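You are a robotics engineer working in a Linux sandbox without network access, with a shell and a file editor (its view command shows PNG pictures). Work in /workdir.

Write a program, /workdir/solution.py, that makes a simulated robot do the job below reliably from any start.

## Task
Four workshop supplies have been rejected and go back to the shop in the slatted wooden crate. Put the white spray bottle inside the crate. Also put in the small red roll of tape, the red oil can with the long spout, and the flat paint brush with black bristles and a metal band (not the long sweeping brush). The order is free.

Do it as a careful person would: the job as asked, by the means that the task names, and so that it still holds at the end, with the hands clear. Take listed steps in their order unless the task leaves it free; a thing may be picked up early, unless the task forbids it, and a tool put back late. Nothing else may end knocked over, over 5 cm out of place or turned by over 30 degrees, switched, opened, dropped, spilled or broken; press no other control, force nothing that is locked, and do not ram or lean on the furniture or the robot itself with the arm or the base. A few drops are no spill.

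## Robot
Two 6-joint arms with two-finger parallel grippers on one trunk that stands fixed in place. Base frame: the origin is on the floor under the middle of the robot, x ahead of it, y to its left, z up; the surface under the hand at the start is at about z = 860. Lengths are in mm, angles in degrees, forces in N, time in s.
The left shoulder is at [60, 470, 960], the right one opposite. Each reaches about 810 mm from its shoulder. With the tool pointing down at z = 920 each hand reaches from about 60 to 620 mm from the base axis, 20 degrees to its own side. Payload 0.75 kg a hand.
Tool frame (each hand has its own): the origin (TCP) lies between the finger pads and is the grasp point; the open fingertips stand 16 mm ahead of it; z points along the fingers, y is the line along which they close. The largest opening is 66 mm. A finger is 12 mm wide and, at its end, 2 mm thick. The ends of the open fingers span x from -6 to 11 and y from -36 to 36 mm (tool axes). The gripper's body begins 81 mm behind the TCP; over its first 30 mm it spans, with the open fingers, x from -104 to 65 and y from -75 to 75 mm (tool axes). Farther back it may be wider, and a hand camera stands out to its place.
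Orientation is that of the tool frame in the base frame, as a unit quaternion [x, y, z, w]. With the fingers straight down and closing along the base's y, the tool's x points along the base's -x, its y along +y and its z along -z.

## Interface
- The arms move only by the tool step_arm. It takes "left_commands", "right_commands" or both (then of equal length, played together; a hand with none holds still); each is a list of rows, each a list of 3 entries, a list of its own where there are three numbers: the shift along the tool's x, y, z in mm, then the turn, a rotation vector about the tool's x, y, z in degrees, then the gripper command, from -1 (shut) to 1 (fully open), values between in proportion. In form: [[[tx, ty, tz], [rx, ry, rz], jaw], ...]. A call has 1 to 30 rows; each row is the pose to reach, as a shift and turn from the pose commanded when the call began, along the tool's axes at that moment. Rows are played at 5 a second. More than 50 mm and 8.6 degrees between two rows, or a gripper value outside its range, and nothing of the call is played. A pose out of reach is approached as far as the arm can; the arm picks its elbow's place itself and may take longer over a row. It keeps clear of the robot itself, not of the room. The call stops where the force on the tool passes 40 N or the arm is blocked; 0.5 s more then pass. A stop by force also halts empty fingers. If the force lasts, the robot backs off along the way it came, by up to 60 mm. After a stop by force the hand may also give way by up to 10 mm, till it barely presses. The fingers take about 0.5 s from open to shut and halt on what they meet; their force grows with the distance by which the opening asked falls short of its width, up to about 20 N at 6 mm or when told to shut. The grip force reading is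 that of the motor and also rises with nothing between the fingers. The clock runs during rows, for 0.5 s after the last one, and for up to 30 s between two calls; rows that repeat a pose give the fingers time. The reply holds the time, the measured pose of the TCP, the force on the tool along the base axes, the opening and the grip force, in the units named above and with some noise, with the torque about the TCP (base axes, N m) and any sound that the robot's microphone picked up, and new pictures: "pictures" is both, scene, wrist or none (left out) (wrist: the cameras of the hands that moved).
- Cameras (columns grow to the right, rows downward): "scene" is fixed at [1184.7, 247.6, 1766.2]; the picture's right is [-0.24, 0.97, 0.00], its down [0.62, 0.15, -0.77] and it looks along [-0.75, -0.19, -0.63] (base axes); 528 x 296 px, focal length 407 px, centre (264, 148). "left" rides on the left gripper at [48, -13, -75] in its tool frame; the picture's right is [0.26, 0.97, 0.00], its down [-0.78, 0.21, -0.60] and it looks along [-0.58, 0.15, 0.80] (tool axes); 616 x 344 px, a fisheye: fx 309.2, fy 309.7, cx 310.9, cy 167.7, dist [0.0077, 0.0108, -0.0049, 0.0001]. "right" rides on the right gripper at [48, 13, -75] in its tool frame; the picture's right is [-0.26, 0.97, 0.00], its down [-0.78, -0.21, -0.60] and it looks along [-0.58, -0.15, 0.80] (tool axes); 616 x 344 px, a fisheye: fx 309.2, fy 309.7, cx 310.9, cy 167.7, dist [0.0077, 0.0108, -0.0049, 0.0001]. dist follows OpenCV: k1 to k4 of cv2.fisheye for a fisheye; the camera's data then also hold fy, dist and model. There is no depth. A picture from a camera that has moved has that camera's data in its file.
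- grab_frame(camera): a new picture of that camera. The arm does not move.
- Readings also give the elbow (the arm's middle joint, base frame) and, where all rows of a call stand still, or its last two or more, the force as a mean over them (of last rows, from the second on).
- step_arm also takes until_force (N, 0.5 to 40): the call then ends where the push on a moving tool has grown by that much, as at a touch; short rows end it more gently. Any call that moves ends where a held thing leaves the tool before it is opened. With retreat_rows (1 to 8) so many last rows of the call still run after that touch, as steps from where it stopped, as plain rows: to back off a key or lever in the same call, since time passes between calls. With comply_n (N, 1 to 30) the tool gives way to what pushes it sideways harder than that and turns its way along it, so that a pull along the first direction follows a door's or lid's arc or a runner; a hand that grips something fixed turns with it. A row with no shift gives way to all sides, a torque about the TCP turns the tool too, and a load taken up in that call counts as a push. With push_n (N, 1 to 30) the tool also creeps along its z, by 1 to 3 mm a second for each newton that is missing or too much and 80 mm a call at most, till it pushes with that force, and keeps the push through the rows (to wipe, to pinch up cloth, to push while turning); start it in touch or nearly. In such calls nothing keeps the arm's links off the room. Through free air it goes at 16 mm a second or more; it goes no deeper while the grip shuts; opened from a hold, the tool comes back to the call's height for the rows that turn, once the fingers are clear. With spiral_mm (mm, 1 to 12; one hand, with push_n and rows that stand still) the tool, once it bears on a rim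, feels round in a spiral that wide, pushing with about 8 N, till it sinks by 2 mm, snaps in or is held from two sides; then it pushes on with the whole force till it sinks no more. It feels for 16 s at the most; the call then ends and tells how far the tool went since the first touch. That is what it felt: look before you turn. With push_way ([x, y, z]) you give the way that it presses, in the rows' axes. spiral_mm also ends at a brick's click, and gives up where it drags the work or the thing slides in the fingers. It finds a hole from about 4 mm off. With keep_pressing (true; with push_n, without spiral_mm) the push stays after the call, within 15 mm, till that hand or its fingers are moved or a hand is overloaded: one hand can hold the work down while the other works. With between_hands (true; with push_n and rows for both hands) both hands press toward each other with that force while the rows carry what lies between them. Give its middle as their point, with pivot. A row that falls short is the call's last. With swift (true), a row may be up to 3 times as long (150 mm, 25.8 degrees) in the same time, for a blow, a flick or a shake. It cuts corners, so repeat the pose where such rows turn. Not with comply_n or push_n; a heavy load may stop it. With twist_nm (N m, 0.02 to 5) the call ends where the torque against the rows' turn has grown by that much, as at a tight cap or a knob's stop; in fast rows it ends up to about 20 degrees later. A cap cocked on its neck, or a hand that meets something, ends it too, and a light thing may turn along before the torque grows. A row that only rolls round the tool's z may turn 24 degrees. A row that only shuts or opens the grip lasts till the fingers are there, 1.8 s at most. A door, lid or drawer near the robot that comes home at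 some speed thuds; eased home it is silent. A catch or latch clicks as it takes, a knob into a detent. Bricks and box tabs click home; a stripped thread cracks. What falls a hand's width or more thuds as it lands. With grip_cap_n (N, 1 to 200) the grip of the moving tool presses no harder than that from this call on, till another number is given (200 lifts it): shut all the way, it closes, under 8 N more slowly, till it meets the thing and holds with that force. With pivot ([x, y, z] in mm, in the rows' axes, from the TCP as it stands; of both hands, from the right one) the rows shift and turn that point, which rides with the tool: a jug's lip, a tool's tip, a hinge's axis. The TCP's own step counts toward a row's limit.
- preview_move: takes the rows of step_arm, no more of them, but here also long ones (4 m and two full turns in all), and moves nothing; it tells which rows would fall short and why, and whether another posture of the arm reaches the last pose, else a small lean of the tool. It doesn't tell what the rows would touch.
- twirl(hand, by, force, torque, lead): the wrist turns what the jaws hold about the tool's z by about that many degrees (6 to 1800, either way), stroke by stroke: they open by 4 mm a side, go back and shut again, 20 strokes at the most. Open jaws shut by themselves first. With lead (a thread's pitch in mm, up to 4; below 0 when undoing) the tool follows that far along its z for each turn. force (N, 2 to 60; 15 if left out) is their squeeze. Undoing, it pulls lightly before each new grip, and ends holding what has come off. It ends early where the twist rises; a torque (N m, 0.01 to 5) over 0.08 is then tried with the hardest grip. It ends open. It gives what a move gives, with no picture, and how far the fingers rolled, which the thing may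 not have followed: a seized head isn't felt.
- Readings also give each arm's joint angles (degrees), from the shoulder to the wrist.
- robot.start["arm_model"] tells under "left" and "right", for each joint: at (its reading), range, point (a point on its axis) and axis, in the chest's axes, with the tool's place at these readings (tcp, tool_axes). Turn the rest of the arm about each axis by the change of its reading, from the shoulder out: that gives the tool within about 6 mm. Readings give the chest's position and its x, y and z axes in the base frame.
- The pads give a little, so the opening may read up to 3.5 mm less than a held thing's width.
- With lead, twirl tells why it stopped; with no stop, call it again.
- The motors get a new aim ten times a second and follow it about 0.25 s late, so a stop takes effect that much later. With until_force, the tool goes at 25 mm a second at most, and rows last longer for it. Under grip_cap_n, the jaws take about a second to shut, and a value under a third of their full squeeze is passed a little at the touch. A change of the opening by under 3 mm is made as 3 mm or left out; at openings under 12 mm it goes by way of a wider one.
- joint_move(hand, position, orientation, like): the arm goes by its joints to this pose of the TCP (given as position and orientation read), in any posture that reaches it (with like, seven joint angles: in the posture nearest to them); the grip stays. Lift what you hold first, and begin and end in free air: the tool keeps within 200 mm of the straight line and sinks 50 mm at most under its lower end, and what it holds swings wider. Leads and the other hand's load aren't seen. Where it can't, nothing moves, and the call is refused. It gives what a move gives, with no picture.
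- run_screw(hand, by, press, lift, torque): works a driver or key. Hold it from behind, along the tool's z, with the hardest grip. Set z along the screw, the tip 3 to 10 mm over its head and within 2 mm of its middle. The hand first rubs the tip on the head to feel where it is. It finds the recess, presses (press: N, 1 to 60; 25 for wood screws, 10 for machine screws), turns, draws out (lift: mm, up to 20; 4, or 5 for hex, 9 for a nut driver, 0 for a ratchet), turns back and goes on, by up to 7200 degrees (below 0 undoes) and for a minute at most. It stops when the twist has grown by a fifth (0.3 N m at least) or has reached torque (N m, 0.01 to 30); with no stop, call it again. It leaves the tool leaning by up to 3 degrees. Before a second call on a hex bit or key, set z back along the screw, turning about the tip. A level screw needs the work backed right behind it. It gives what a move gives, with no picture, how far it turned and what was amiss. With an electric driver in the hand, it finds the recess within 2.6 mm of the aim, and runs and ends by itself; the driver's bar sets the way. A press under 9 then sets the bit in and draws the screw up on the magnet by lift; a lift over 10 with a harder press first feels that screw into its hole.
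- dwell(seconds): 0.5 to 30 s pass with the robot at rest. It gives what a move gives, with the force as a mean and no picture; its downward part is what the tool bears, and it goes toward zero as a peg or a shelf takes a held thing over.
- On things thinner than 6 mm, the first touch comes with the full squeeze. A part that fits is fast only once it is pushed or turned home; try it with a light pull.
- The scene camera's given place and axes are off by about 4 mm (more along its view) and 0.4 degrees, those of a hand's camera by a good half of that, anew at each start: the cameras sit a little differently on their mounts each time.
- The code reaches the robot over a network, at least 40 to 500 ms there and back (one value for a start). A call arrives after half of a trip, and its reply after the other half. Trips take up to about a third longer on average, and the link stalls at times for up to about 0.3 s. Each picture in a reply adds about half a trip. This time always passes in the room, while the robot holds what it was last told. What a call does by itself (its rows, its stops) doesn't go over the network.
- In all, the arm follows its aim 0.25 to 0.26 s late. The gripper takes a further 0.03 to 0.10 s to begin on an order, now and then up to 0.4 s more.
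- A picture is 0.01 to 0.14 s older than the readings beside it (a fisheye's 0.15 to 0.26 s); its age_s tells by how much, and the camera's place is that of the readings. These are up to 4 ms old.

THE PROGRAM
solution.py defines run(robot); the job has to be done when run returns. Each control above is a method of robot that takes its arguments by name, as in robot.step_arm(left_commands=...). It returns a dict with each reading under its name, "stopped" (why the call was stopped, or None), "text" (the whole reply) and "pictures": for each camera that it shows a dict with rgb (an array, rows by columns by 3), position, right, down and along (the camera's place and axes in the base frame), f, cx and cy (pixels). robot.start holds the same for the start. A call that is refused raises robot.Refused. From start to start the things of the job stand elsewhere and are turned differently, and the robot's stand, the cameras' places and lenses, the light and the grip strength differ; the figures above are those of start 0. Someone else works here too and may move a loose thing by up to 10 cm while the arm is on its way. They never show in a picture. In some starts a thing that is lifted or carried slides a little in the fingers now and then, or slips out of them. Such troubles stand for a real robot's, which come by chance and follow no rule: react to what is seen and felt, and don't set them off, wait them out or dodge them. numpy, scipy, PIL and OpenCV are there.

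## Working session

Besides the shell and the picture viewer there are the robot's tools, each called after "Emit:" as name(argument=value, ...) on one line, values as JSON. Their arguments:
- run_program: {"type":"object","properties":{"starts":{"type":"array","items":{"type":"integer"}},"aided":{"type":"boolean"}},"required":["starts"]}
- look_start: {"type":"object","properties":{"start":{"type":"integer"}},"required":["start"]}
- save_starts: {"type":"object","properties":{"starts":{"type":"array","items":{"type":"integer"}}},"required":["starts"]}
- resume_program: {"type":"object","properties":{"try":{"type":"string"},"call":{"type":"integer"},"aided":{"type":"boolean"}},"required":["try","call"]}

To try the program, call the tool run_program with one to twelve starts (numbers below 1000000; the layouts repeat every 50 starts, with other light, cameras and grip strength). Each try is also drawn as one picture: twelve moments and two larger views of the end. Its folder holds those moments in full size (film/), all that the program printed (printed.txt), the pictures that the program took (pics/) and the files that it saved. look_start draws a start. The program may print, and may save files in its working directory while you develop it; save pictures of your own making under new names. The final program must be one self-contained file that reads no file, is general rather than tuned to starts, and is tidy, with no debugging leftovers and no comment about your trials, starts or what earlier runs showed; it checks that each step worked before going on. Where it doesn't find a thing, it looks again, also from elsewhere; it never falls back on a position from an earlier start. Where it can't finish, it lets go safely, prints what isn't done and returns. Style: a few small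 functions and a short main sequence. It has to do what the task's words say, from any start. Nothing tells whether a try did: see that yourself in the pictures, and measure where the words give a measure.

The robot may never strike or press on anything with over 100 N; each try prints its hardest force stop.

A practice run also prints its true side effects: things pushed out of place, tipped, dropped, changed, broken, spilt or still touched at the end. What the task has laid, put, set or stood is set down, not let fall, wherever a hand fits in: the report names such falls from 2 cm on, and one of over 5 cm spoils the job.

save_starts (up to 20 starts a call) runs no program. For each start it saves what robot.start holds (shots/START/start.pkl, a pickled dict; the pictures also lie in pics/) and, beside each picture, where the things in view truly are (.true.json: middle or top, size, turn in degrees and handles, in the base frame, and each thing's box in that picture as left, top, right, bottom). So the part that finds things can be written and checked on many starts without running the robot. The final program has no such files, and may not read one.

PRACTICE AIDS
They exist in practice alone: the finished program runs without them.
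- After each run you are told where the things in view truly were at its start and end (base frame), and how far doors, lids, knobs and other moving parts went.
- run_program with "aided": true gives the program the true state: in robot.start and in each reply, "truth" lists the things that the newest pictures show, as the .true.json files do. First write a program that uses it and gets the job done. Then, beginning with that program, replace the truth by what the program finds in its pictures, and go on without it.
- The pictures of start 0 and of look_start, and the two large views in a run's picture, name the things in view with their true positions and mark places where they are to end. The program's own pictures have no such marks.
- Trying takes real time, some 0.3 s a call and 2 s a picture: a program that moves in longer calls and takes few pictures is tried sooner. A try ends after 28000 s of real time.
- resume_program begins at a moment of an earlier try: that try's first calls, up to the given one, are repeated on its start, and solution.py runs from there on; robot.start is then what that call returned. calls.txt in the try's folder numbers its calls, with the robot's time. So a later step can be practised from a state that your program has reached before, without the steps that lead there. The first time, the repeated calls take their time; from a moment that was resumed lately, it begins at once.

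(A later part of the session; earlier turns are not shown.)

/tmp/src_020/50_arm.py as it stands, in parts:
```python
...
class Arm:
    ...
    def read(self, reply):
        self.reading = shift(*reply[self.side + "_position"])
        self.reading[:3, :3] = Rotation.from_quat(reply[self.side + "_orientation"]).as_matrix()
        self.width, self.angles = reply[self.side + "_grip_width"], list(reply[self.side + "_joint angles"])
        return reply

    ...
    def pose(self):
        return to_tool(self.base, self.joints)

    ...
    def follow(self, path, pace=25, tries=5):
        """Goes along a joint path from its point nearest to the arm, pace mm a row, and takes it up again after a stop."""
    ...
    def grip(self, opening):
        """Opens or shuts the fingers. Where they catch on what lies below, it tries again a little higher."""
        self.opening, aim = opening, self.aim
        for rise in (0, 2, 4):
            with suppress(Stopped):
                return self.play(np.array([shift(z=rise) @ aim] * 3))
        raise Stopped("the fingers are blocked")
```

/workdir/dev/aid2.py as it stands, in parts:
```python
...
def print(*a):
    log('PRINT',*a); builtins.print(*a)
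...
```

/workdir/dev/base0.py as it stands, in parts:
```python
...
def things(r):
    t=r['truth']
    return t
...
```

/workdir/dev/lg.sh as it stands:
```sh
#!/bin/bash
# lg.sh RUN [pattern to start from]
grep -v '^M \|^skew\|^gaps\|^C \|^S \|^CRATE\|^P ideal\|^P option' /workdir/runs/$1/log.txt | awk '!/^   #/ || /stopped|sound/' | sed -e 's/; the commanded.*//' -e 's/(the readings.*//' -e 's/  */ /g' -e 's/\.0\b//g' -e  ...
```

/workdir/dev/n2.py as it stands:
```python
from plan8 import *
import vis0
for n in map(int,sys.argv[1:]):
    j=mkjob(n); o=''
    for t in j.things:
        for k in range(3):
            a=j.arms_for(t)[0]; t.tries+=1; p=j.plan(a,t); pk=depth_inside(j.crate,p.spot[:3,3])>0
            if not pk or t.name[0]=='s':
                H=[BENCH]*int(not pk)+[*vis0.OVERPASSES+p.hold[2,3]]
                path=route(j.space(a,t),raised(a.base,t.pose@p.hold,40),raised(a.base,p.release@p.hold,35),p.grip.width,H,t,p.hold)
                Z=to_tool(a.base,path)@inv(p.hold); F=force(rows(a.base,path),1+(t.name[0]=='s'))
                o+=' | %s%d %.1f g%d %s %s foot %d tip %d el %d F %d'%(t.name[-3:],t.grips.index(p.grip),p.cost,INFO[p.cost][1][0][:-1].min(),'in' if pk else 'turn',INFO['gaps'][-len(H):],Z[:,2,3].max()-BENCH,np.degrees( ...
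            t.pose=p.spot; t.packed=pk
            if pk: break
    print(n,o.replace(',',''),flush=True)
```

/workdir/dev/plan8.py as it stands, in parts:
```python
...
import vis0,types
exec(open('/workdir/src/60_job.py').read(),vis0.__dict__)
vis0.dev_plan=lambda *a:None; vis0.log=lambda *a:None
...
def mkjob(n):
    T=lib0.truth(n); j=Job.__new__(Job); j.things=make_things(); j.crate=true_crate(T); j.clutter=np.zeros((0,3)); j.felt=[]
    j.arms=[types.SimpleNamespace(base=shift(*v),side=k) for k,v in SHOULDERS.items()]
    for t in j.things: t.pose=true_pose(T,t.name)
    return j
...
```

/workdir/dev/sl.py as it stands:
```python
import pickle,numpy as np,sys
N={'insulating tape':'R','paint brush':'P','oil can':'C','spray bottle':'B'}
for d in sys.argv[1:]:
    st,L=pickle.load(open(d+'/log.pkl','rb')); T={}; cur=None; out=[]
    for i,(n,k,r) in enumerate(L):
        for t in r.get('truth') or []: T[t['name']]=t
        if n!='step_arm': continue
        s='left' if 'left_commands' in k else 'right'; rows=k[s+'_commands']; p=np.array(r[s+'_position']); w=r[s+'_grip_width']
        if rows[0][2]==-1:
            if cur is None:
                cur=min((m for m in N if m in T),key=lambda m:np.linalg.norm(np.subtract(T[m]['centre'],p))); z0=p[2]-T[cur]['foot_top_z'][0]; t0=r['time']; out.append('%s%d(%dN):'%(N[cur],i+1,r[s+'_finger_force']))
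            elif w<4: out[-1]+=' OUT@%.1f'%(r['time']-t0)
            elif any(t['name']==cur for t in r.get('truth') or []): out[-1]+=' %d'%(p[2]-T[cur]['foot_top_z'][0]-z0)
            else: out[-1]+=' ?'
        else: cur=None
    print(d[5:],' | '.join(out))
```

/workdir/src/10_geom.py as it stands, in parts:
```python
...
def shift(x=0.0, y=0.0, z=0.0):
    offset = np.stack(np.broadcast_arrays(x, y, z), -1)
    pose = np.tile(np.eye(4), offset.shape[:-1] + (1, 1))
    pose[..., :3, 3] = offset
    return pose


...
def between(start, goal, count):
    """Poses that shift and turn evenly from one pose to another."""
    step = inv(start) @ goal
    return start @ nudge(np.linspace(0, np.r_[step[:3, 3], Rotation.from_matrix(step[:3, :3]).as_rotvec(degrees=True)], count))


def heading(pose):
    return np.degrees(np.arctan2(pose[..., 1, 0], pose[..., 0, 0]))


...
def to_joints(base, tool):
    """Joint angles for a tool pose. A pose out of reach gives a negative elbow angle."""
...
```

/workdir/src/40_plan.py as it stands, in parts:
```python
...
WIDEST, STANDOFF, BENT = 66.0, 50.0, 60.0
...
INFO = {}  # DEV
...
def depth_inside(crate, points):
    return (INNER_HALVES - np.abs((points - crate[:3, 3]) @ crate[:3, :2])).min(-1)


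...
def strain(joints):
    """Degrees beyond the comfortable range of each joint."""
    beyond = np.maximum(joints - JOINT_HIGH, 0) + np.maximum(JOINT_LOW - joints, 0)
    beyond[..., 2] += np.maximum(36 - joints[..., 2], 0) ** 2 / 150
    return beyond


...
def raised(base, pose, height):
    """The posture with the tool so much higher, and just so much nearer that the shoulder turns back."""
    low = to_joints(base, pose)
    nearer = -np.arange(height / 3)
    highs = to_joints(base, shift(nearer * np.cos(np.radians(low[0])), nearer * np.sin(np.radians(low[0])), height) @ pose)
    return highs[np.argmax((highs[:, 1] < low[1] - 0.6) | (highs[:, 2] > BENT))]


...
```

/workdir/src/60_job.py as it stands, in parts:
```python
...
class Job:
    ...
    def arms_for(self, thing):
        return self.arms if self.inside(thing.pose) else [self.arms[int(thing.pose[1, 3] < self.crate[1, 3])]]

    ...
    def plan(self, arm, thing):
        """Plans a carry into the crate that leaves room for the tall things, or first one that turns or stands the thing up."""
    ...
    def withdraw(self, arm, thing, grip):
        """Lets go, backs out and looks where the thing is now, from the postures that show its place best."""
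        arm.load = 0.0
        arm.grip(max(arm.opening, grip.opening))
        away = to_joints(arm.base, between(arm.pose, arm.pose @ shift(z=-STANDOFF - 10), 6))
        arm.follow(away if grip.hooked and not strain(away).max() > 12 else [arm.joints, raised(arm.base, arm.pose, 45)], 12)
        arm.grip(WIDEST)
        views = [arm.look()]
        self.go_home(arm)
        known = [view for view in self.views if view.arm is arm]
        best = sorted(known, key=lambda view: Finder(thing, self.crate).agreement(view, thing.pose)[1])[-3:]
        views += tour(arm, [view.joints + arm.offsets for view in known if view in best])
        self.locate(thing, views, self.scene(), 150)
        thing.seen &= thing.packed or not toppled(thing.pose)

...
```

```bash
cd /workdir && python - <<'E'
p='src/60_job.py'; s=open(p).read()
s=s.replace('''        away = to_joints(arm.base, between(arm.pose, arm.pose @ shift(z=-STANDOFF - 10), 6))
        arm.follow(away if grip.hooked and not strain(away).max() > 12 else [arm.joints, raised(arm.base, arm.pose, 45)], 12)
''','''        clear = to_joints(arm.base, arm.pose @ shift(z=-STANDOFF - 10)) if grip.hooked else raised(arm.base, arm.pose, 45)
        arm.follow([arm.joints, clear], 12)
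''')
open(p,'w').write(s)
E
dev/mk.sh; cd dev; sed -i 's/H,t,p.hold)$/H,t,p.hold)[0]/' n2.py;  (OMP_NUM_THREADS=1 timeout 570 python n2.py 0 4 8 10 12 14 16 18 22 24 > /tmp/a.txt 2>&1 & OMP_NUM_THREADS=1 timeout 570 python n2.py 3 13 15 25 29 33 34 35 37 38 > /tmp/b.txt 2>&1; wait); cat /tmp/a.txt /tmp/b.txt | sort -n | tail -25
```

```text
0  | tle2 1.1 g16 in [13 13 13] foot 293 tip 5 el 31 F 14
3  | tle1 0.6 g19 in [25 25 25] foot 321 tip 4 el 31 F 28
4  | tle0 0.1 g39 in [44 44 44] foot 312 tip 2 el 46 F 22
8  | tle1 0.2 g23 in [23 23 24] foot 307 tip 5 el 48 F 19
10  | tle1 0.5 g11 in [34 34 34] foot 308 tip 9 el 36 F 20
12  | can0 0.7 g11 turn [25 25 25 25] foot 92 tip 5 el 46 F 19 | tle1 0.5 g23 in [26 26 26] foot 323 tip 6 el 31 F 20
13  | can2 1.7 g18 turn [31 31 31 31] foot 68 tip 2 el 69 F 15 | tle2 1.0 g19 in [16 16 16] foot 312 tip 9 el 31 F 26
14  | can0 0.3 g33 turn [40 40 40 40] foot 116 tip 2 el 51 F 21 | tle0 0.2 g39 in [43 43 43] foot 320 tip 1 el 34 F 19
15  | tle0 0.9 g11 in [23 23 23] foot 328 tip 9 el 27 F 21
16  | tle1 0.2 g28 in [34 34 34] foot 328 tip 1 el 48 F 21
18  | tle1 0.2 g33 in [33 33 33] foot 309 tip 2 el 52 F 22
22  | can2 0.8 g55 turn [40 40 40 40] foot 160 tip 11 el 36 F 26 | tle0 0.3 g36 in [40 40 40] foot 328 tip 1 el 33 F 19
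24  | tle1 0.4 g36 in [29 29 30] foot 354 tip 8 el 34 F 33
25  | ush0 0.1 g37 turn [26 26 26 26] foot 81 tip 2 el 107 F 11 | can2 6.8 g42 turn [40 40 40 40] foot 93 tip 2 el 49 F 8 | tle1 0.4 g32 in [25 25 27] foot 366 tip 13 el 29 F 36
29  | can2 0.3 g23 turn [40 40 40 40] foot 67 tip 1 el 72 F 15 | tle1 0.3 g42 in [43 43 43] foot 321 tip 4 el 40 F 20
33  | can0 0.4 g18 turn [30 30 30 30] foot 126 tip 2 el 59 F 18 | tle1 0.6 g23 in [9 9 10] foot 320 tip 14 el 31 F 22
34  | can2 1.2 g7 turn [18 18 18 18] foot 74 tip 4 el 61 F 17 | tle1 0.4 g32 in [33 33 33] foot 313 tip 4 el 32 F 24
35  | can0 0.3 g55 turn [40 40 40 40] foot 85 tip 0 el 49 F 22 | tle2 0.8 g22 in [9 7 2] foot 300 tip 7 el 34 F 22
```

```bash
cd /workdir && grep '^P .*oil' runs/018_start25/log.txt | sed -e 's/  */ /g' | cut -c1-150; cat > dev/n4.py <<'E'
from plan8 import *
import vis0
np.set_printoptions(precision=1,suppress=True,linewidth=200)
def show(tag,t,p):
    if t.name=='oil can':
        x,(g,s,_,_)=INFO[p.cost]; print(tag,t.grips.index(p.grip),'%.2f'%p.cost,g.round(),round(s),x,p.spot[:2,3],round(heading(p.spot)))
vis0.dev_plan=show
j=mkjob(int(sys.argv[1]))
for t in j.things[:3]:
    for k in range(3):
        a=j.arms_for(t)[0]; t.tries+=1; p=j.plan(a,t)
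        if t.name=='oil can': print(to_joints(a.base,np.array([t.pose@p.hold,t.pose@p.hold@shift(z=-50),p.spot@p.hold])).round())
        t.pose=p.spot; t.packed=depth_inside(j.crate,p.spot[:3,3])>0
        if t.packed: break
E
cd dev; OMP_NUM_THREADS=1 python n4.py 25
```

```text
P ideal oil can 2 cost 3.13 gaps [ 3. 7. 12. 0.] strain 2 [ 0.2 36.3 0. -0.9 0.1 -0.6 0. 0. ] spot [381. -82.] 99
P plan oil can 2 cost 19.43 gaps [-0. -8. 43. 59. -5. 0.] strain 67 [ 0.5 -20. 0. -1. 0.3 0.8 0. 0. ] spot [373.1 -63.8] -78
P plan oil can 2 cost 6.64 gaps [87. 85. 42. 59. 42. 44. 95. inf] strain 32 [ 0.4 -19.8 0. -1. 1. -0.8 0. 0. ] spot [403.3 201.6] -139
P ideal oil can 2 cost 3.13 gaps [ 3. 7. 12. 0.] strain 2 [ 0.2 36.3 0. -0.9 0.1 -0.6 0. 0. ] spot [381. -82.] 99
P plan oil can 2 cost 3.16 gaps [ 4. 7. 47. 47. 12. 0.] strain 2 [ 0.5 36.1 0. -0.9 0.1 -0.6 0. 0. ] spot [381.2 -82. ] 98
ideal 2 3.31 [ 3. 16. 11.  0.] 4 [ 0.8 36.5  0.  -0.2  0.8 -0.2  0.   0. ] [489.5 -13.8] 151
option 2 6.82 [ 87.  44.  43.  86.  60.  47. 102.  inf] 33 [  0.  -20.    0.   -0.9   1.   -0.8   0.    0. ] [402.7 202.9] -147
[[-37.  34.  60.   1.  67. 178.]
 [-37.  30.  56.   1.  73. 178.]
 [-29.  33.  61. -18.  95. -62.]]
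ideal 2 3.31 [ 3. 16. 11.  0.] 4 [ 0.8 36.5  0.  -0.2  0.8 -0.2  0.   0. ] [489.5 -13.8] 151
option 2 3.34 [ 3. 43. 16. 47. 13.  0.] 4 [ 0.9 36.6  0.  -0.2  0.8 -0.2  0.   0. ] [488.7 -12.9] 152
[[-54.  23.  81.  38.  77. -96.]
 [-58.  22.  75.  37.  85. -95.]
 [-53.  51.  34.  17.  62. -29.]]
```

Emit:
run_program(starts=[29,30,31,32,36,37,38,39], aided=true)

```text
start 29: the program ran to its end; ended at 535 s after 250 calls; force stops 1, the hardest at 40 N; side effects: none; picture: runs/021_start29/film.png
truly, at the start (base frame, mm): spray bottle middle [357.0, -295.0, 995.0], turned 103.0 degrees; wooden crate middle [470.0, -40.0, 965.0], turned -180.0 degrees; insulating tape middle [353.0, -415.0, 869.0], turned -112.0 degrees; oil can middle [413.0, 202.0, 953.0], turned -5.0 degrees; paint brush middle [326.0, 400.0, 868.0], turned 64.0 degrees; hex bolt middle [482.0, -438.0, 888.0], turned -163.0 degrees; hex bolt middle [502.0, -373.0, 866.0], turned -109.0 degrees; hex nut middle [538.0, -432.0, 864.0], turned 180.0 degrees; pine test block middle [535.0, 600.0, 879.0], turned -177.0 degrees; 9/16 inch spanner middle [565.0, 395.0, 864.0], turned -172.0 degrees; hex nut middle [568.0, -369.0, 864.0], turned -157.0 degrees; flat washer middle [586.0, -422.0, 861.0], turned -169.0 degrees; flat washer middle [578.0, -311.0, 861.0], turned -125.0 degrees; flat washer middle [614.0, -397.0, 861.0], turned -158.0 degrees; sanding block middle [630.0, 560.0, 875.0], turned -94.0 degrees; flat washer middle [629.0, -438.0, 861.0], turned -180.0 degrees
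truly, at the end (base frame, mm): spray bottle middle [513.0, -34.0, 1007.0], turned 125.0 degrees; wooden crate middle [470.0, -40.0, 965.0], turned -180.0 degrees; insulating tape middle [427.0, 45.0, 881.0], turned -82.0 degrees; oil can middle [336.0, -79.0, 965.0], turned 76.0 degrees; paint brush middle [413.0, -34.0, 880.0], turned -53.0 degrees; hex bolt middle [482.0, -438.0, 888.0], turned -163.0 degrees; hex bolt middle [502.0, -373.0, 866.0], turned -109.0 degrees; hex nut middle [538.0, -432.0, 864.0], turned 180.0 degrees; hex bolt middle [503.0, -321.0, 866.0], turned 83.0 degrees; pine test block middle [535.0, 600.0, 879.0], turned -177.0 degrees; hex nut middle [551.0, -344.0, 864.0], turned -134.0 degrees; hex nut middle [568.0, -369.0, 864.0], turned -157.0 degrees; 9/16 inch spanner middle [565.0, 395.0, 864.0], turned -172.0 degrees; flat washer middle [586.0, -422.0, 861.0], turned -169.0 degrees
truly, parts that move: spray bottle trigger turns from 0 (shut) to 20 (open) degrees: -0 at the start, -0 to -0 on the way, -0 at the end; hanger wheel turns from 0 (shut) to 360 (open) degrees: 0 at the start, 0 to 0 on the way, 0 at the end
The paint brush is in the crate.
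The roll of tape is in the crate.
The oil can is in the crate.
The spray bottle is in the crate.

start 30: the program ran to its end; ended at 432 s after 212 calls; force stops 0; side effects: none; picture: runs/021_start30/film.png
truly, at the start (base frame, mm): spray bottle middle [385.0, -221.0, 995.0], turned 113.0 degrees; wooden crate middle [470.0, 10.0, 965.0], turned -180.0 degrees; insulating tape middle [361.0, -406.0, 869.0], turned 92.0 degrees; oil can middle [393.0, 238.0, 953.0], turned 165.0 degrees; paint brush middle [292.0, 437.0, 868.0], turned -126.0 degrees; hex bolt middle [482.0, -388.0, 888.0], turned -163.0 degrees; hex bolt middle [502.0, -323.0, 866.0], turned -109.0 degrees; hex nut middle [538.0, -382.0, 864.0], turned 180.0 degrees; 9/16 inch spanner middle [565.0, 445.0, 864.0], turned -172.0 degrees; hex bolt middle [503.0, -271.0, 866.0], turned 83.0 degrees; pine test block middle [535.0, 650.0, 879.0], turned -177.0 degrees; flat washer middle [586.0, -372.0, 861.0], turned -169.0 degrees; hex nut middle [551.0, -294.0, 864.0], turned -134.0 degrees; lag screw middle [618.0, 377.0, 866.0], turned -93.0 degrees; flat washer middle [614.0, -347.0, 861.0], turned -158.0 degrees; flat washer middle [629.0, -388.0, 861.0], turned -180.0 degrees
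truly, at the end (base frame, mm): spray bottle middle [551.0, 19.0, 1007.0], turned 125.0 degrees; wooden crate middle [470.0, 10.0, 965.0], turned 180.0 degrees; insulating tape middle [362.0, -51.0, 881.0], turned 34.0 degrees; oil can middle [465.0, 94.0, 965.0], turned -157.0 degrees; paint brush middle [420.0, 16.0, 880.0], turned -44.0 degrees; hex bolt middle [482.0, -388.0, 888.0], turned -163.0 degrees; hex bolt middle [502.0, -323.0, 866.0], turned -109.0 degrees; hex nut middle [538.0, -382.0, 864.0], turned 180.0 degrees; 9/16 inch spanner middle [565.0, 445.0, 864.0], turned -172.0 degrees; pine test block middle [535.0, 650.0, 879.0], turned -177.0 degrees; hex bolt middle [503.0, -271.0, 866.0], turned 83.0 degrees
truly, parts that move: spray bottle trigger turns from 0 (shut) to 20 (open) degrees: -0 at the start, -0 to -0 on the way, -0 at the end; hanger wheel turns from 0 (shut) to 360 (open) degrees: 0 at the start, 0 to 0 on the way, 0 at the end
The paint brush is in the crate.
The roll of tape is in the crate.
The oil can is in the crate.
The spray bottle is in the crate.

start 31: the program ran to its end; ended at 518 s after 248 calls; force stops 0; side effects: none; picture: runs/021_start31/film.png
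truly, at the start (base frame, mm): spray bottle middle [403.0, -250.0, 995.0], turned 167.0 degrees; wooden crate middle [461.0, -8.0, 965.0], turned -179.0 degrees; insulating tape middle [392.0, -519.0, 869.0], turned 173.0 degrees; oil can middle [398.0, 251.0, 953.0], turned -18.0 degrees; paint brush middle [346.0, 443.0, 868.0], turned -113.0 degrees; hex bolt middle [482.0, -438.0, 888.0], turned -163.0 degrees; hex bolt middle [502.0, -373.0, 866.0], turned -109.0 degrees; hex nut middle [538.0, -432.0, 864.0], turned 180.0 degrees; pine test block middle [535.0, 600.0, 879.0], turned -177.0 degrees; 9/16 inch spanner middle [565.0, 395.0, 864.0], turned -172.0 degrees; hex nut middle [568.0, -369.0, 864.0], turned -157.0 degrees; flat washer middle [586.0, -422.0, 861.0], turned -169.0 degrees; flat washer middle [614.0, -397.0, 861.0], turned -158.0 degrees; sanding block middle [630.0, 560.0, 875.0], turned -94.0 degrees; flat washer middle [629.0, -438.0, 861.0], turned -180.0 degrees; flat washer middle [604.0, -339.0, 861.0], turned -136.0 degrees
truly, at the end (base frame, mm): spray bottle middle [535.0, -6.0, 1007.0], turned 112.0 degrees; wooden crate middle [461.0, -8.0, 965.0], turned -179.0 degrees; insulating tape middle [339.0, -63.0, 881.0], turned 129.0 degrees; oil can middle [459.0, 79.0, 965.0], turned -156.0 degrees; paint brush middle [408.0, -5.0, 880.0], turned -52.0 degrees; hex bolt middle [482.0, -438.0, 888.0], turned -163.0 degrees; hex bolt middle [502.0, -373.0, 866.0], turned -109.0 degrees; hex nut middle [538.0, -432.0, 864.0], turned 180.0 degrees; pine test block middle [535.0, 600.0, 879.0], turned -177.0 degrees; hex nut middle [551.0, -344.0, 864.0], turned -134.0 degrees; hex nut middle [568.0, -369.0, 864.0], turned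 -157.0 degrees; 9/16 inch spanner middle [565.0, 395.0, 864.0], turned -172.0 degrees; flat washer middle [586.0, -422.0, 861.0], turned -169.0 degrees
truly, parts that move: spray bottle trigger turns from 0 (shut) to 20 (open) degrees: -0 at the start, -0 to -0 on the way, -0 at the end; hanger wheel turns from 0 (shut) to 360 (open) degrees: 0 at the start, 0 to 0 on the way, 0 at the end
The paint brush is in the crate.
The roll of tape is in the crate.
The oil can is in the crate.
The spray bottle is in the crate.

start 32: the program ran to its end; ended at 917 s after 384 calls; force stops 0; side effects: none; picture: runs/021_start32/film.png
truly, at the start (base frame, mm): spray bottle middle [378.0, -443.0, 995.0], turned 163.0 degrees; wooden crate middle [470.0, -90.0, 965.0], turned -180.0 degrees; insulating tape middle [385.0, -596.0, 869.0], turned -56.0 degrees; oil can middle [379.0, 166.0, 953.0], turned -155.0 degrees; paint brush middle [291.0, 368.0, 868.0], turned -91.0 degrees; spray bottle trigger middle [413.0, -453.0, 1085.0], turned to -0.0 degrees (shut 0.0, open 20.0); hex bolt middle [482.0, -488.0, 888.0], turned -163.0 degrees; hex bolt middle [502.0, -423.0, 866.0], turned -109.0 degrees; hex bolt middle [503.0, -371.0, 866.0], turned 83.0 degrees; pine test block middle [535.0, 550.0, 879.0], turned -177.0 degrees; hex nut middle [538.0, -482.0, 864.0], turned 180.0 degrees; hex bolt middle [502.0, -304.0, 866.0], turned -143.0 degrees; hex nut middle [551.0, -394.0, 864.0], turned -134.0 degrees; safety goggles middle [320.0, 790.0, 897.0], turned -80.0 degrees; 9/16 inch spanner middle [565.0, 345.0, 864.0], turned -172.0 degrees; flat washer middle [586.0, -472.0, 861.0], turned -169.0 degrees
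truly, at the end (base frame, mm): spray bottle middle [525.0, -64.0, 1007.0], turned -128.0 degrees; wooden crate middle [469.0, -87.0, 965.0], turned 180.0 degrees; insulating tape middle [553.0, -147.0, 881.0], turned 80.0 degrees; oil can middle [441.0, 0.0, 965.0], turned 173.0 degrees; paint brush middle [405.0, -73.0, 880.0], turned -53.0 degrees; hex bolt middle [482.0, -488.0, 888.0], turned -163.0 degrees; hex bolt middle [502.0, -423.0, 866.0], turned -109.0 degrees; hex bolt middle [503.0, -371.0, 866.0], turned 83.0 degrees; pine test block middle [535.0, 550.0, 879.0], turned -177.0 degrees; hex nut middle [538.0, -482.0, 864.0], turned 180.0 degrees; hex bolt middle [502.0, -304.0, 866.0], turned -143.0 degrees; hex nut middle [551.0, -394.0, 864.0], turned -134.0 degrees; hex nut middle [568.0, -419.0, 864.0], turned -157.0 degrees; safety goggles middle [320.0, 790.0, 897.0], turned -80.0 degrees; flat washer middle [586.0, -472.0, 861.0], turned -169.0 degrees; 9/16 inch spanner middle [565.0, 345.0, 864.0], turned -172.0 degrees
truly, parts that move: spray bottle trigger turns from 0 (shut) to 20 (open) degrees: -0 at the start, -0 to -0 on the way, -0 at the end; hanger wheel turns from 0 (shut) to 360 (open) degrees: 0 at the start, 0 to 0 on the way, 0 at the end
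Setback: the oil can has been moved
Setback: the oil can has been moved
Setback: the oil can has been moved
The paint brush is in the crate.
The roll of tape is in the crate.
The oil can is in the crate.
The spray bottle is in the crate.

start 36: the program ran to its end; ended at 445 s after 215 calls; force stops 1, the hardest at 40 N; side effects: none; picture: runs/021_start36/film.png
truly, at the start (base frame, mm): spray bottle middle [403.0, -269.0, 995.0], turned 104.0 degrees; wooden crate middle [470.0, -40.0, 965.0], turned -180.0 degrees; insulating tape middle [293.0, -328.0, 869.0], turned -59.0 degrees; oil can middle [393.0, 223.0, 953.0], turned 88.0 degrees; paint brush middle [255.0, 285.0, 868.0], turned -104.0 degrees; spray bottle trigger middle [411.0, -305.0, 1085.0], turned to -0.0 degrees (shut 0.0, open 20.0); hex bolt middle [482.0, -438.0, 888.0], turned -163.0 degrees; hex bolt middle [502.0, -373.0, 866.0], turned -109.0 degrees; hex nut middle [538.0, -432.0, 864.0], turned 180.0 degrees; hex bolt middle [503.0, -321.0, 866.0], turned 83.0 degrees; pine test block middle [535.0, 600.0, 879.0], turned -177.0 degrees; 9/16 inch spanner middle [565.0, 395.0, 864.0], turned -172.0 degrees; hex nut middle [551.0, -344.0, 864.0], turned -134.0 degrees; hex nut middle [568.0, -369.0, 864.0], turned -157.0 degrees; flat washer middle [586.0, -422.0, 861.0], turned -169.0 degrees; flat washer middle [578.0, -311.0, 861.0], turned -125.0 degrees
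truly, at the end (base frame, mm): spray bottle middle [448.0, 41.0, 1007.0], turned 159.0 degrees; wooden crate middle [470.0, -40.0, 965.0], turned 180.0 degrees; insulating tape middle [344.0, -94.0, 881.0], turned 90.0 degrees; oil can middle [554.0, -55.0, 965.0], turned 145.0 degrees; paint brush middle [414.0, -34.0, 880.0], turned -55.0 degrees; hex bolt middle [482.0, -438.0, 888.0], turned -163.0 degrees; hex bolt middle [502.0, -373.0, 866.0], turned -109.0 degrees; hex nut middle [538.0, -432.0, 864.0], turned 180.0 degrees; hex bolt middle [503.0, -321.0, 866.0], turned 83.0 degrees; pine test block middle [535.0, 600.0, 879.0], turned -177.0 degrees; hex nut middle [568.0, -369.0, 864.0], turned -157.0 degrees; 9/16 inch spanner middle [565.0, 395.0, 864.0], turned -172.0 degrees; flat washer middle [586.0, -422.0, 861.0], turned -169.0 degrees; hex bolt middle [502.0, -254.0, 866.0], turned -143.0 degrees
truly, parts that move: spray bottle trigger turns from 0 (shut) to 20 (open) degrees: -0 at the start, -0 to -0 on the way, -0 at the end; hanger wheel turns from 0 (shut) to 360 (open) degrees: 0 at the start, 0 to 0 on the way, 0 at the end
The paint brush is in the crate.
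The roll of tape is in the crate.
The oil can is in the crate.
The spray bottle is in the crate.

start 37: the program ran to its end; ended at 644 s after 272 calls; force stops 0; side effects: none; picture: runs/021_start37/film.png
truly, at the start (base frame, mm): spray bottle middle [374.0, -244.0, 995.0], turned 172.0 degrees; wooden crate middle [518.0, 2.0, 965.0], turned 176.0 degrees; insulating tape middle [334.0, -391.0, 869.0], turned 48.0 degrees; oil can middle [501.0, 234.0, 953.0], turned -177.0 degrees; paint brush middle [368.0, 470.0, 868.0], turned -111.0 degrees; spray bottle trigger middle [411.0, -249.0, 1085.0], turned to -0.0 degrees (shut 0.0, open 20.0); hex bolt middle [532.0, -388.0, 888.0], turned -163.0 degrees; hex nut middle [588.0, -382.0, 864.0], turned 180.0 degrees; 9/16 inch spanner middle [615.0, 445.0, 864.0], turned -172.0 degrees; hex bolt middle [553.0, -271.0, 866.0], turned 83.0 degrees; pine test block middle [585.0, 650.0, 879.0], turned -177.0 degrees
truly, at the end (base frame, mm): spray bottle middle [595.0, -2.0, 1007.0], turned 127.0 degrees; wooden crate middle [518.0, 2.0, 965.0], turned 176.0 degrees; insulating tape middle [401.0, -34.0, 881.0], turned 93.0 degrees; oil can middle [532.0, 78.0, 965.0], turned -175.0 degrees; paint brush middle [466.0, 13.0, 880.0], turned -45.0 degrees; hex bolt middle [532.0, -388.0, 888.0], turned -163.0 degrees; hex bolt middle [552.0, -323.0, 866.0], turned -109.0 degrees
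truly, parts that move: spray bottle trigger turns from 0 (shut) to 20 (open) degrees: -0 at the start, -0 to -0 on the way, -0 at the end
Setback: the paint brush has been moved
The paint brush is in the crate.
The roll of tape is in the crate.
The oil can is in the crate.
The spray bottle is in the crate.

start 38: the program ran to its end; ended at 556 s after 242 calls; force stops 0; side effects: none; picture: runs/021_start38/film.png
truly, at the start (base frame, mm): spray bottle middle [336.0, -232.0, 995.0], turned 65.0 degrees; wooden crate middle [517.0, 41.0, 965.0], turned 0.0 degrees; insulating tape middle [365.0, -404.0, 869.0], turned 81.0 degrees; oil can middle [456.0, 297.0, 953.0], turned 155.0 degrees; paint brush middle [390.0, 459.0, 868.0], turned -23.0 degrees; spray bottle trigger middle [321.0, -266.0, 1085.0], turned to -0.0 degrees (shut 0.0, open 20.0); hex bolt middle [532.0, -388.0, 888.0], turned -163.0 degrees; hex bolt middle [552.0, -323.0, 866.0], turned -109.0 degrees; hex nut middle [588.0, -382.0, 864.0], turned 180.0 degrees; 9/16 inch spanner middle [615.0, 445.0, 864.0], turned -172.0 degrees; hex bolt middle [553.0, -271.0, 866.0], turned 83.0 degrees; pine test block middle [585.0, 650.0, 879.0], turned -177.0 degrees
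truly, at the end (base frame, mm): spray bottle middle [372.0, 30.0, 1007.0], turned 84.0 degrees; wooden crate middle [517.0, 41.0, 965.0], turned 0.0 degrees; insulating tape middle [424.0, -26.0, 881.0], turned 74.0 degrees; oil can middle [591.0, 65.0, 965.0], turned 169.0 degrees; paint brush middle [463.0, 44.0, 880.0], turned -44.0 degrees; hex bolt middle [532.0, -388.0, 888.0], turned -163.0 degrees
truly, parts that move: spray bottle trigger turns from 0 (shut) to 20 (open) degrees: -0 at the start, -0 to -0 on the way, -0 at the end
Setback: the oil can is not in the fingers
The paint brush is in the crate.
The roll of tape is in the crate.
The oil can is in the crate.
The spray bottle is in the crate.

start 39: the program ran to its end; ended at 510 s after 213 calls; force stops 0; side effects: none; picture: runs/021_start39/film.png
truly, at the start (base frame, mm): spray bottle middle [335.0, -327.0, 995.0], turned -108.0 degrees; wooden crate middle [470.0, -40.0, 965.0], turned -180.0 degrees; insulating tape middle [426.0, -562.0, 869.0], turned -12.0 degrees; oil can middle [407.0, 188.0, 953.0], turned 174.0 degrees; paint brush middle [347.0, 385.0, 868.0], turned -35.0 degrees; spray bottle trigger middle [346.0, -292.0, 1085.0], turned to -0.0 degrees (shut 0.0, open 20.0); hex bolt middle [482.0, -438.0, 888.0], turned -163.0 degrees; hex bolt middle [502.0, -373.0, 866.0], turned -109.0 degrees; hex nut middle [538.0, -432.0, 864.0], turned 180.0 degrees; pine test block middle [535.0, 600.0, 879.0], turned -177.0 degrees; 9/16 inch spanner middle [565.0, 395.0, 864.0], turned -172.0 degrees; hex nut middle [568.0, -369.0, 864.0], turned -157.0 degrees; flat washer middle [586.0, -422.0, 861.0], turned -169.0 degrees; flat washer middle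 [614.0, -397.0, 861.0], turned -158.0 degrees; sanding block middle [630.0, 560.0, 875.0], turned -94.0 degrees; flat washer middle [629.0, -438.0, 861.0], turned -180.0 degrees
truly, at the end (base frame, mm): spray bottle middle [439.0, 45.0, 1007.0], turned -28.0 degrees; wooden crate middle [470.0, -40.0, 965.0], turned -180.0 degrees; insulating tape middle [341.0, -70.0, 881.0], turned 146.0 degrees; oil can middle [551.0, -51.0, 965.0], turned 149.0 degrees; paint brush middle [412.0, -32.0, 880.0], turned -54.0 degrees; hex bolt middle [482.0, -438.0, 888.0], turned -163.0 degrees; hex bolt middle [502.0, -373.0, 866.0], turned -109.0 degrees; hex nut middle [538.0, -432.0, 864.0], turned 180.0 degrees; pine test block middle [535.0, 600.0, 879.0], turned -177.0 degrees; 9/16 inch spanner middle [565.0, 395.0, 864.0], turned -172.0 degrees; hex nut middle [551.0, -344.0, 864.0], turned -134.0 degrees; hex nut middle [568.0, -369.0, 864.0], turned -157.0 degrees; flat washer middle [586.0, -422.0, 861.0], turned -169.0 degrees
truly, parts that move: spray bottle trigger turns from 0 (shut) to 20 (open) degrees: -0 at the start, -0 to -0 on the way, -0 at the end; hanger wheel turns from 0 (shut) to 360 (open) degrees: 0 at the start, 0 to 0 on the way, 0 at the end
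The paint brush is in the crate.
The roll of tape is in the crate.
The oil can is in the crate.
The spray bottle is in the crate.
```

```bash
cd /workdir; python dev/sl.py runs/021* | cut -c1-260; python dev/nm.py runs/021*
```

```text
021_start29 P83(0N): 0 1 0 11 14 12 | R119(33N): 0 2 2 1 1 | C155(32N): -1 2 1 1 | C191(32N): 0 3 7 0 -1 | B226(32N): 0 2 7 4 3
021_start30 P83(29N): 0 4 25 9 9 | R118(29N): 0 7 23 2 2 | C153(30N): 2 5 11 3 2 | B188(30N): -2 -8 0 -1 -2
021_start31 P83(33N): 0 0 11 15 13 | R118(32N): 0 1 16 2 1 | C154(32N): 0 2 -1 -2 -1 | C189(33N): 0 1 6 4 3 | B224(33N): 1 -3 -4 -5 -5
021_start32 P83(33N): 0 0 15 16 18 | R119(32N): 0 1 2 0 0 | C220(33N): 0 2 0 0 | C254(32N): 0 0 14 11 18 17 | B360(32N): 0 1 2 2 1
021_start36 P83(0N): 0 1 4 14 19 19 | R120(30N): 0 1 10 0 0 | C155(29N): 2 2 3 0 0 | B190(30N): 2 4 3 -1 -1 -2
021_start37 P110(23N): 0 0 9 17 16 | R145(22N): 0 3 17 1 1 | C180(22N): 1 1 0 0 | C213(23N): 0 0 2 7 5 | B248(22N): 3 0 -1 -4 -4
021_start38 P83(25N): 1 1 10 14 13 | R118(25N): 0 6 19 2 2 | C153(24N): OUT@7.5 | C183(24N): -2 0 5 10 7 | B218(25N): -1 11 13 4 4
021_start39 P83(27N): 1 2 12 18 16 | R118(26N): 0 2 10 4 5 | C153(26N): 0 0 6 4 2 | B188(27N): 0 0 0 5 5 5
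021_start29 S ['3.57', '2.89'] | br0 g20 e1 STOP | ta0 g16 e1 | ca2 g24 | ca1 g13 | bo1 g32
021_start30 S ['3.77', '2.63'] | br0 g22 e2 | ta0 g19 e0 | ca1 g16 | bo1 g42
021_start31 S ['3.46', '2.84'] | br0 g23 e4 | ta0 g19 e2 | ca0 g26 | ca2 g18 | bo1 g43
021_start32 S ['3.09', '3.2', '2.92', '3.23'] | br0 g14 e3 | ta0 g17 e0 | ca0 g18 | ca0 g18 | ca0 g18 | ca0 g17 | ca2 g3 route3 UNSEEN | bo0 g25
021_start36 S ['3.14', '3.03'] | br0 g21 e1 STOP | ta0 g22 e0 | ca1 g26 | bo1 g21
021_start37 S ['3.65', '2.52'] | br0 g21 | br0 g21 e1 | ta0 g19 e1 | ca0 g15 | ca1 g19 | bo1 g30
021_start38 S ['3.8', '3.12'] | br0 g22 e2 | ta0 g12 e2 | ca1 g28 LOST tilt12 | ca1 g27 | bo2 g17
021_start39 S ['3.21', '3.05'] | br0 g21 e1 | ta0 g19 e0 | ca1 g26 | bo1 g22
```

```bash
cd /workdir && ls && ls src dev && wc -l src/* && dev/lg.sh 021_start32 | head -120
```

```text
dev
pics
runs
shots
solution.py
src
start0
view
dev:
aid.py
aid2.py
an1.py
an2.py
ba.py
ba2.py
ba3.py
ba4.py
ba5.py
ba6.py
ba7.py
base0.py
cs.py
drop.py
ds.py
ds2.py
ds3.py
ds4.py
e1.py
e2.py
e3.py
e4.py
e5.py
e6.py
f1.py
f2.py
f3.py
f4.py
f5.py
f6.py
fm.py
fr.py
fr2.py
g1.py
kin0.py
l1.py
l2.py
l3.py
l4.py
l5.py
l6.py
lg.sh
lib0.py
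mk.sh
n1.py
n2.py
n3.py
n4.py
new35.py
nm.py
o1.py
o2.py
o3.py
plan1.py
plan10.py
plan11.py
plan2.py
plan3.py
plan4.py
plan5.py
plan6.py
plan7.py
plan8.py
plan9.py
reg.py
rep.sh
replay.py
rp2.py
sh.py
skip.py
sl.py
stops.py
t1.py
t2.py
t3.py
tour.py
tour2.py
tour3.py
vis0.py
vis1.py
vis2.py
vis3.py
vis4.py
vis5.py

src:
10_geom.py
20_shapes.py
30_camera.py
35_find.py
40_plan.py
50_arm.py
60_job.py
   87 src/10_geom.py
   88 src/20_shapes.py
   95 src/30_camera.py
  216 src/35_find.py
  267 src/40_plan.py
  112 src/50_arm.py
  262 src/60_job.py
 1127 total
T B [378, -443, 995] 163 0 [860, 1130]
T wooden crate [470, -90, 965] -180 0 [860, 1070]
T R [385, -596, 869] -56 0 [860, 879]
T C [379, 166, 953] -155 0 [860, 1046]
T P [291, 368, 868] -91 0 [860, 877]
F locate B [ 381.2 -442.1 860. ] 162 err [-0.3 -0.2] -1 seen 12 0.67/100 0.75/89 0.73/66 0.66/59 0.80/45 0.72/50
F locate C [358.7 151.5 860. ] -156 err [ 0.8 -2.6] -1 seen 7 0.81/91 0.84/87 0.85/84 0.90/63 0.82/67 0.86/56
F locate P [294.8 371.7 860. ] -90 err [0.4 4. ] 0 seen 10 0.92/68 0.96/61 0.89/65 0.74/74 0.70/65 0.91/47
F locate R [ 391.5 -595.2 860. ] 30 err [-1. 0.7] 86 seen 5 0.83/41 0.89/32 0.90/32 0.87/33 0.74/33 0.05/9
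P plan P 0 cost 1.63 gaps [14. 43. 19. 85. 38. 0.] strain 0 [ 0.5 26. 0. -0.4 0.1 -0.4 13.8 7.7] spot [410.8 -77.1] -52
F watch P [294.7 370.7 860. ] -91 err [0.3 3. ] 0 d [-0.1 -0.9] seen 2 rel 0.99 0.97/26 0.76/66
F watch P [294.5 370.8 860. ] -91 err [0.1 3.2] 0 d [0.3 0.6] seen 2 rel 0.98 0.79/27 0.74/66
T P [291, 365, 868] -91 1 [860, 877]
T P [289, 365, 907] -91 0 [898, 915]
T P [364, 75, 1180] -73 2 [1168, 1192]
T P [460, -97, 1044] -36 14 [1009, 1079]
T P [407, -78, 933] -52 7 [911, 955]
T P [406, -78, 890] -53 8 [867, 914]
T P [406, -76, 880] -53 0 [872, 889]
F locate P [410.6 -77.1 872. ] -54 err [-0.7 -1.3] -1 d [-0.2 -0. ] seen 4 0.55/59 0.92/25 0.48/44 0.54/31 0.44/18
P plan R 0 cost 0.46 gaps [17. 39. 27. 44. 37. 33.] strain 0 [ 0.4 24. -171.2 0.6 -0.6 -0. 10.5 0. ] spot [ 563.1 -150.9] 170
F watch R [ 391.5 -595.3 860. ] 30 err [-1. 0.6] 86 d [-0. -0.1] seen 2 rel 1.00 0.92/22 0.89/41
F watch R [ 392. -595.1 860. ] 10 err [-0.5 0.8] 66 d [ 0.1 -0.1] seen 2 rel 0.99 0.97/29 0.86/41
T R [388, -596, 870] -60 0 [860, 879]
T R [387, -596, 907] -60 1 [897, 917]
T R [389, -508, 1205] 1 2 [1194, 1215]
T R [442, -183, 1165] 83 3 [1153, 1176]
T R [555, -151, 925] 80 1 [915, 935]
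T R [555, -149, 889] 80 0 [880, 899]
T R [554, -149, 881] 80 0 [872, 891]
F locate R [ 561.4 -147.4 872. ] 0 err [1.8 0.8] -80 d [-1.8 3.5] seen 4 0.89/34 0.89/32 0.90/31 0.88/19 -
P plan C 0 cost 0.24 gaps [76. 18. 65. 88. 33. 88. 60. inf] strain 0 [ 0.9 20. -30. 1. 0.6 0.9 0. 0. ] spot [356.3 185.1] 164
F watch C [280.2 144.5 860. ] -158 err [-77.7 -9.6] -4 d [-78.5 -7. ] seen 1 rel 0.57 - 0.91/11
F locate C [358.3 151.7 860. ] -155 err [ 0.4 -2.4] -1 d [78.1 7.2] seen 3 0.83/88 0.88/64 0.88/56 0.60/2 -0.07/45
PRINT Setback: the C has been moved
P plan C 0 cost 0.24 gaps [66. 18. 63. 83. 33. 85. 63. inf] strain 0 [ 0.7 19.9 -30. 1. 0.4 0.9 0. 0. ] spot [357.3 177.1] 159
F watch C [246. 146.9 860. ] -154 err [-111.9 -7.2] 0 d [-112.3 -4.8] seen 1 rel 0.43 - 0.91/11
F locate C [358.4 151.6 860. ] -156 err [ 0.4 -2.5] -1 d [112.4 4.7] seen 3 0.85/88 0.88/64 0.86/56 - -0.08/46
PRINT Setback: the C has been moved
P plan C 0 cost 0.23 gaps [72. 18. 68. 88. 33. 90. 58. inf] strain 0 [ 0.6 19.8 -30. 0.9 0.5 0.9 0. 0. ] spot [353.3 183. ] 160
F watch C [259.8 132.7 860. ] -2 err [-98.2 -21.4] 153 d [-98.6 -18.9] seen 1 rel 0.53 - 0.94/10
F locate C [358.9 151.5 860. ] -155 err [ 1. -2.7] -1 d [99.1 18.7] seen 3 0.86/87 0.90/64 0.85/56 0.70/2 -0.10/46
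PRINT Setback: the C has been moved
P plan C 0 cost 0.24 gaps [67. 17. 65. 84. 32. 86. 61. inf] strain 0 [ 0.3 20. -30. 0.9 0.4 0.9 0. 0. ] spot [355. 177.7] 158
F watch C [260.2 133.4 860. ] -5 err [-97.7 -20.8] 150 d [-98.7 -18.1] seen 1 rel 0.75 - 0.90/10
F watch C [363.7 156. 860. ] -153 err [5.7 1.8] 2 d [4.8 4.5] seen 1 rel 0.88 0.95/45 -0.18/46
T C [380, 163, 953] -155 0 [860, 1046]
T C [380, 163, 994] -155 0 [901, 1087]
T C [387, 183, 1010] -151 2 [914, 1107]
T C [377, 167, 986] 159 0 [893, 1080]
T C [377, 167, 953] 159 0 [860, 1046]
F locate C [355.8 174.5 860. ] 158 err [ 0.7 -2.5] -1 d [ 0.8 -3.3] seen 4 0.91/87 0.82/86 0.91/68 0.80/26 0.00/64
P plan C 2 cost 2.08 gaps [ 3. 61. 9. 83. 15. 21.] strain 2 [ 0.6 36.8 0. -0.2 0.9 -0.1 0. 0. ] spot [437.8 -2.4] 174
F watch C [341.8 188.9 860. ] 161 err [-13.3 11.9] 2 d [-14. 14.4] seen 0 rel 0.02 - 0.24/65
F watch C [346.4 185.2 860. ] 161 err [-8.7 8.2] 2 d [-9.4 10.7] seen 0 rel 0.41 0.76/8 0.21/65
T C [377, 165, 996] 159 1 [901, 1090]
T C [416, 132, 1212] 158 2 [1116, 1308]
T C [320, 12, 1266] 121 9 [1159, 1374]
T C [442, -40, 1022] 165 5 [923, 1121]
T C [444, 3, 987] 173 7 [883, 1091]
T C [451, -6, 965] 173 6 [862, 1068]
T C [441, -3, 965] 173 0 [872, 1058]
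T wooden crate [469, -87, 965] 180 0 [860, 1070]
T C [441, 0, 965] 173 0 [872, 1058]
T P [405, -73, 880] -53 0 [872, 889]
F locate C [412.5 7.5 872. ] 174 err [-6.6 6.9] 1 d [-25.3 9.9] seen 1 0.91/86 0.45/4 - - -0.18/43
F locate B [ 382. -442. 860.] 161 err [ 3.1 -1. ] -2 d [0.7 0.1] seen 9 0.67/103 0.74/89 0.68/70 0.67/65 0.70/48 0.72/44
F locate C [418.3 7.3 872. ] 173 err [-0.3 3. ] 0 d [-19.4 9.7] seen 7 0.92/81 0.89/82 0.85/85 0.89/80 0.87/67 0.49/89
F locate P [412.4 -64.9 872. ] -60 err [2.2 7.2] -7 d [ 1.8 12.2] seen 7 0.82/71 0.60/66 0.62/61 0.79/43 0.71/42 0.67/36
F locate R [ 560.5 -146.3 872. ] 0 err [2.5 0.2] -80 d [-0.8 1.1] seen 7 0.87/34 0.89/32 0.87/33 0.89/32 0.89/31 0.76/30
P plan B 0 cost 0.21 gaps [29. 90. 55. 33. 89. 25. inf] strain 0 [ 0.4 60.9 0. 0.3 0.2 0.4 0. 0. ] spot [525.9 -65.3] -129
F watch B [ 382.7 -442.5 860. ] 160 err [ 3.8 -1.5] -2 d [ 0.7 -0.5] seen 2 rel 0.99 0.47/64 0.75/102
F watch B [ 382. -441.7 860. ] 159 err [ 3.1 -0.7] -3 d [0. 0.3] seen 1 rel 0.98 0.38/48 0.74/104
T B [378, -443, 1030] 163 0 [895, 1165]
T B [408, -253, 1305] -158 0 [1169, 1440]
T B [373, -205, 1318] -140 2 [1181, 1455]
T B [521, -64, 1031] -127 1 [895, 1167]
T B [525, -64, 1007] -127 0 [872, 1142]
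F locate B [531.8 -64.2 872. ] -127 err [3.7 2. ] 1 d [5.9 1.1] seen 2 0.59/67 0.57/40 0.44/44 0.32/37 0.05/107
PRINT The P is in the crate.
PRINT The R is in the crate.
PRINT The C is in the crate.
PRINT The B is in the crate.
cpu 285
```

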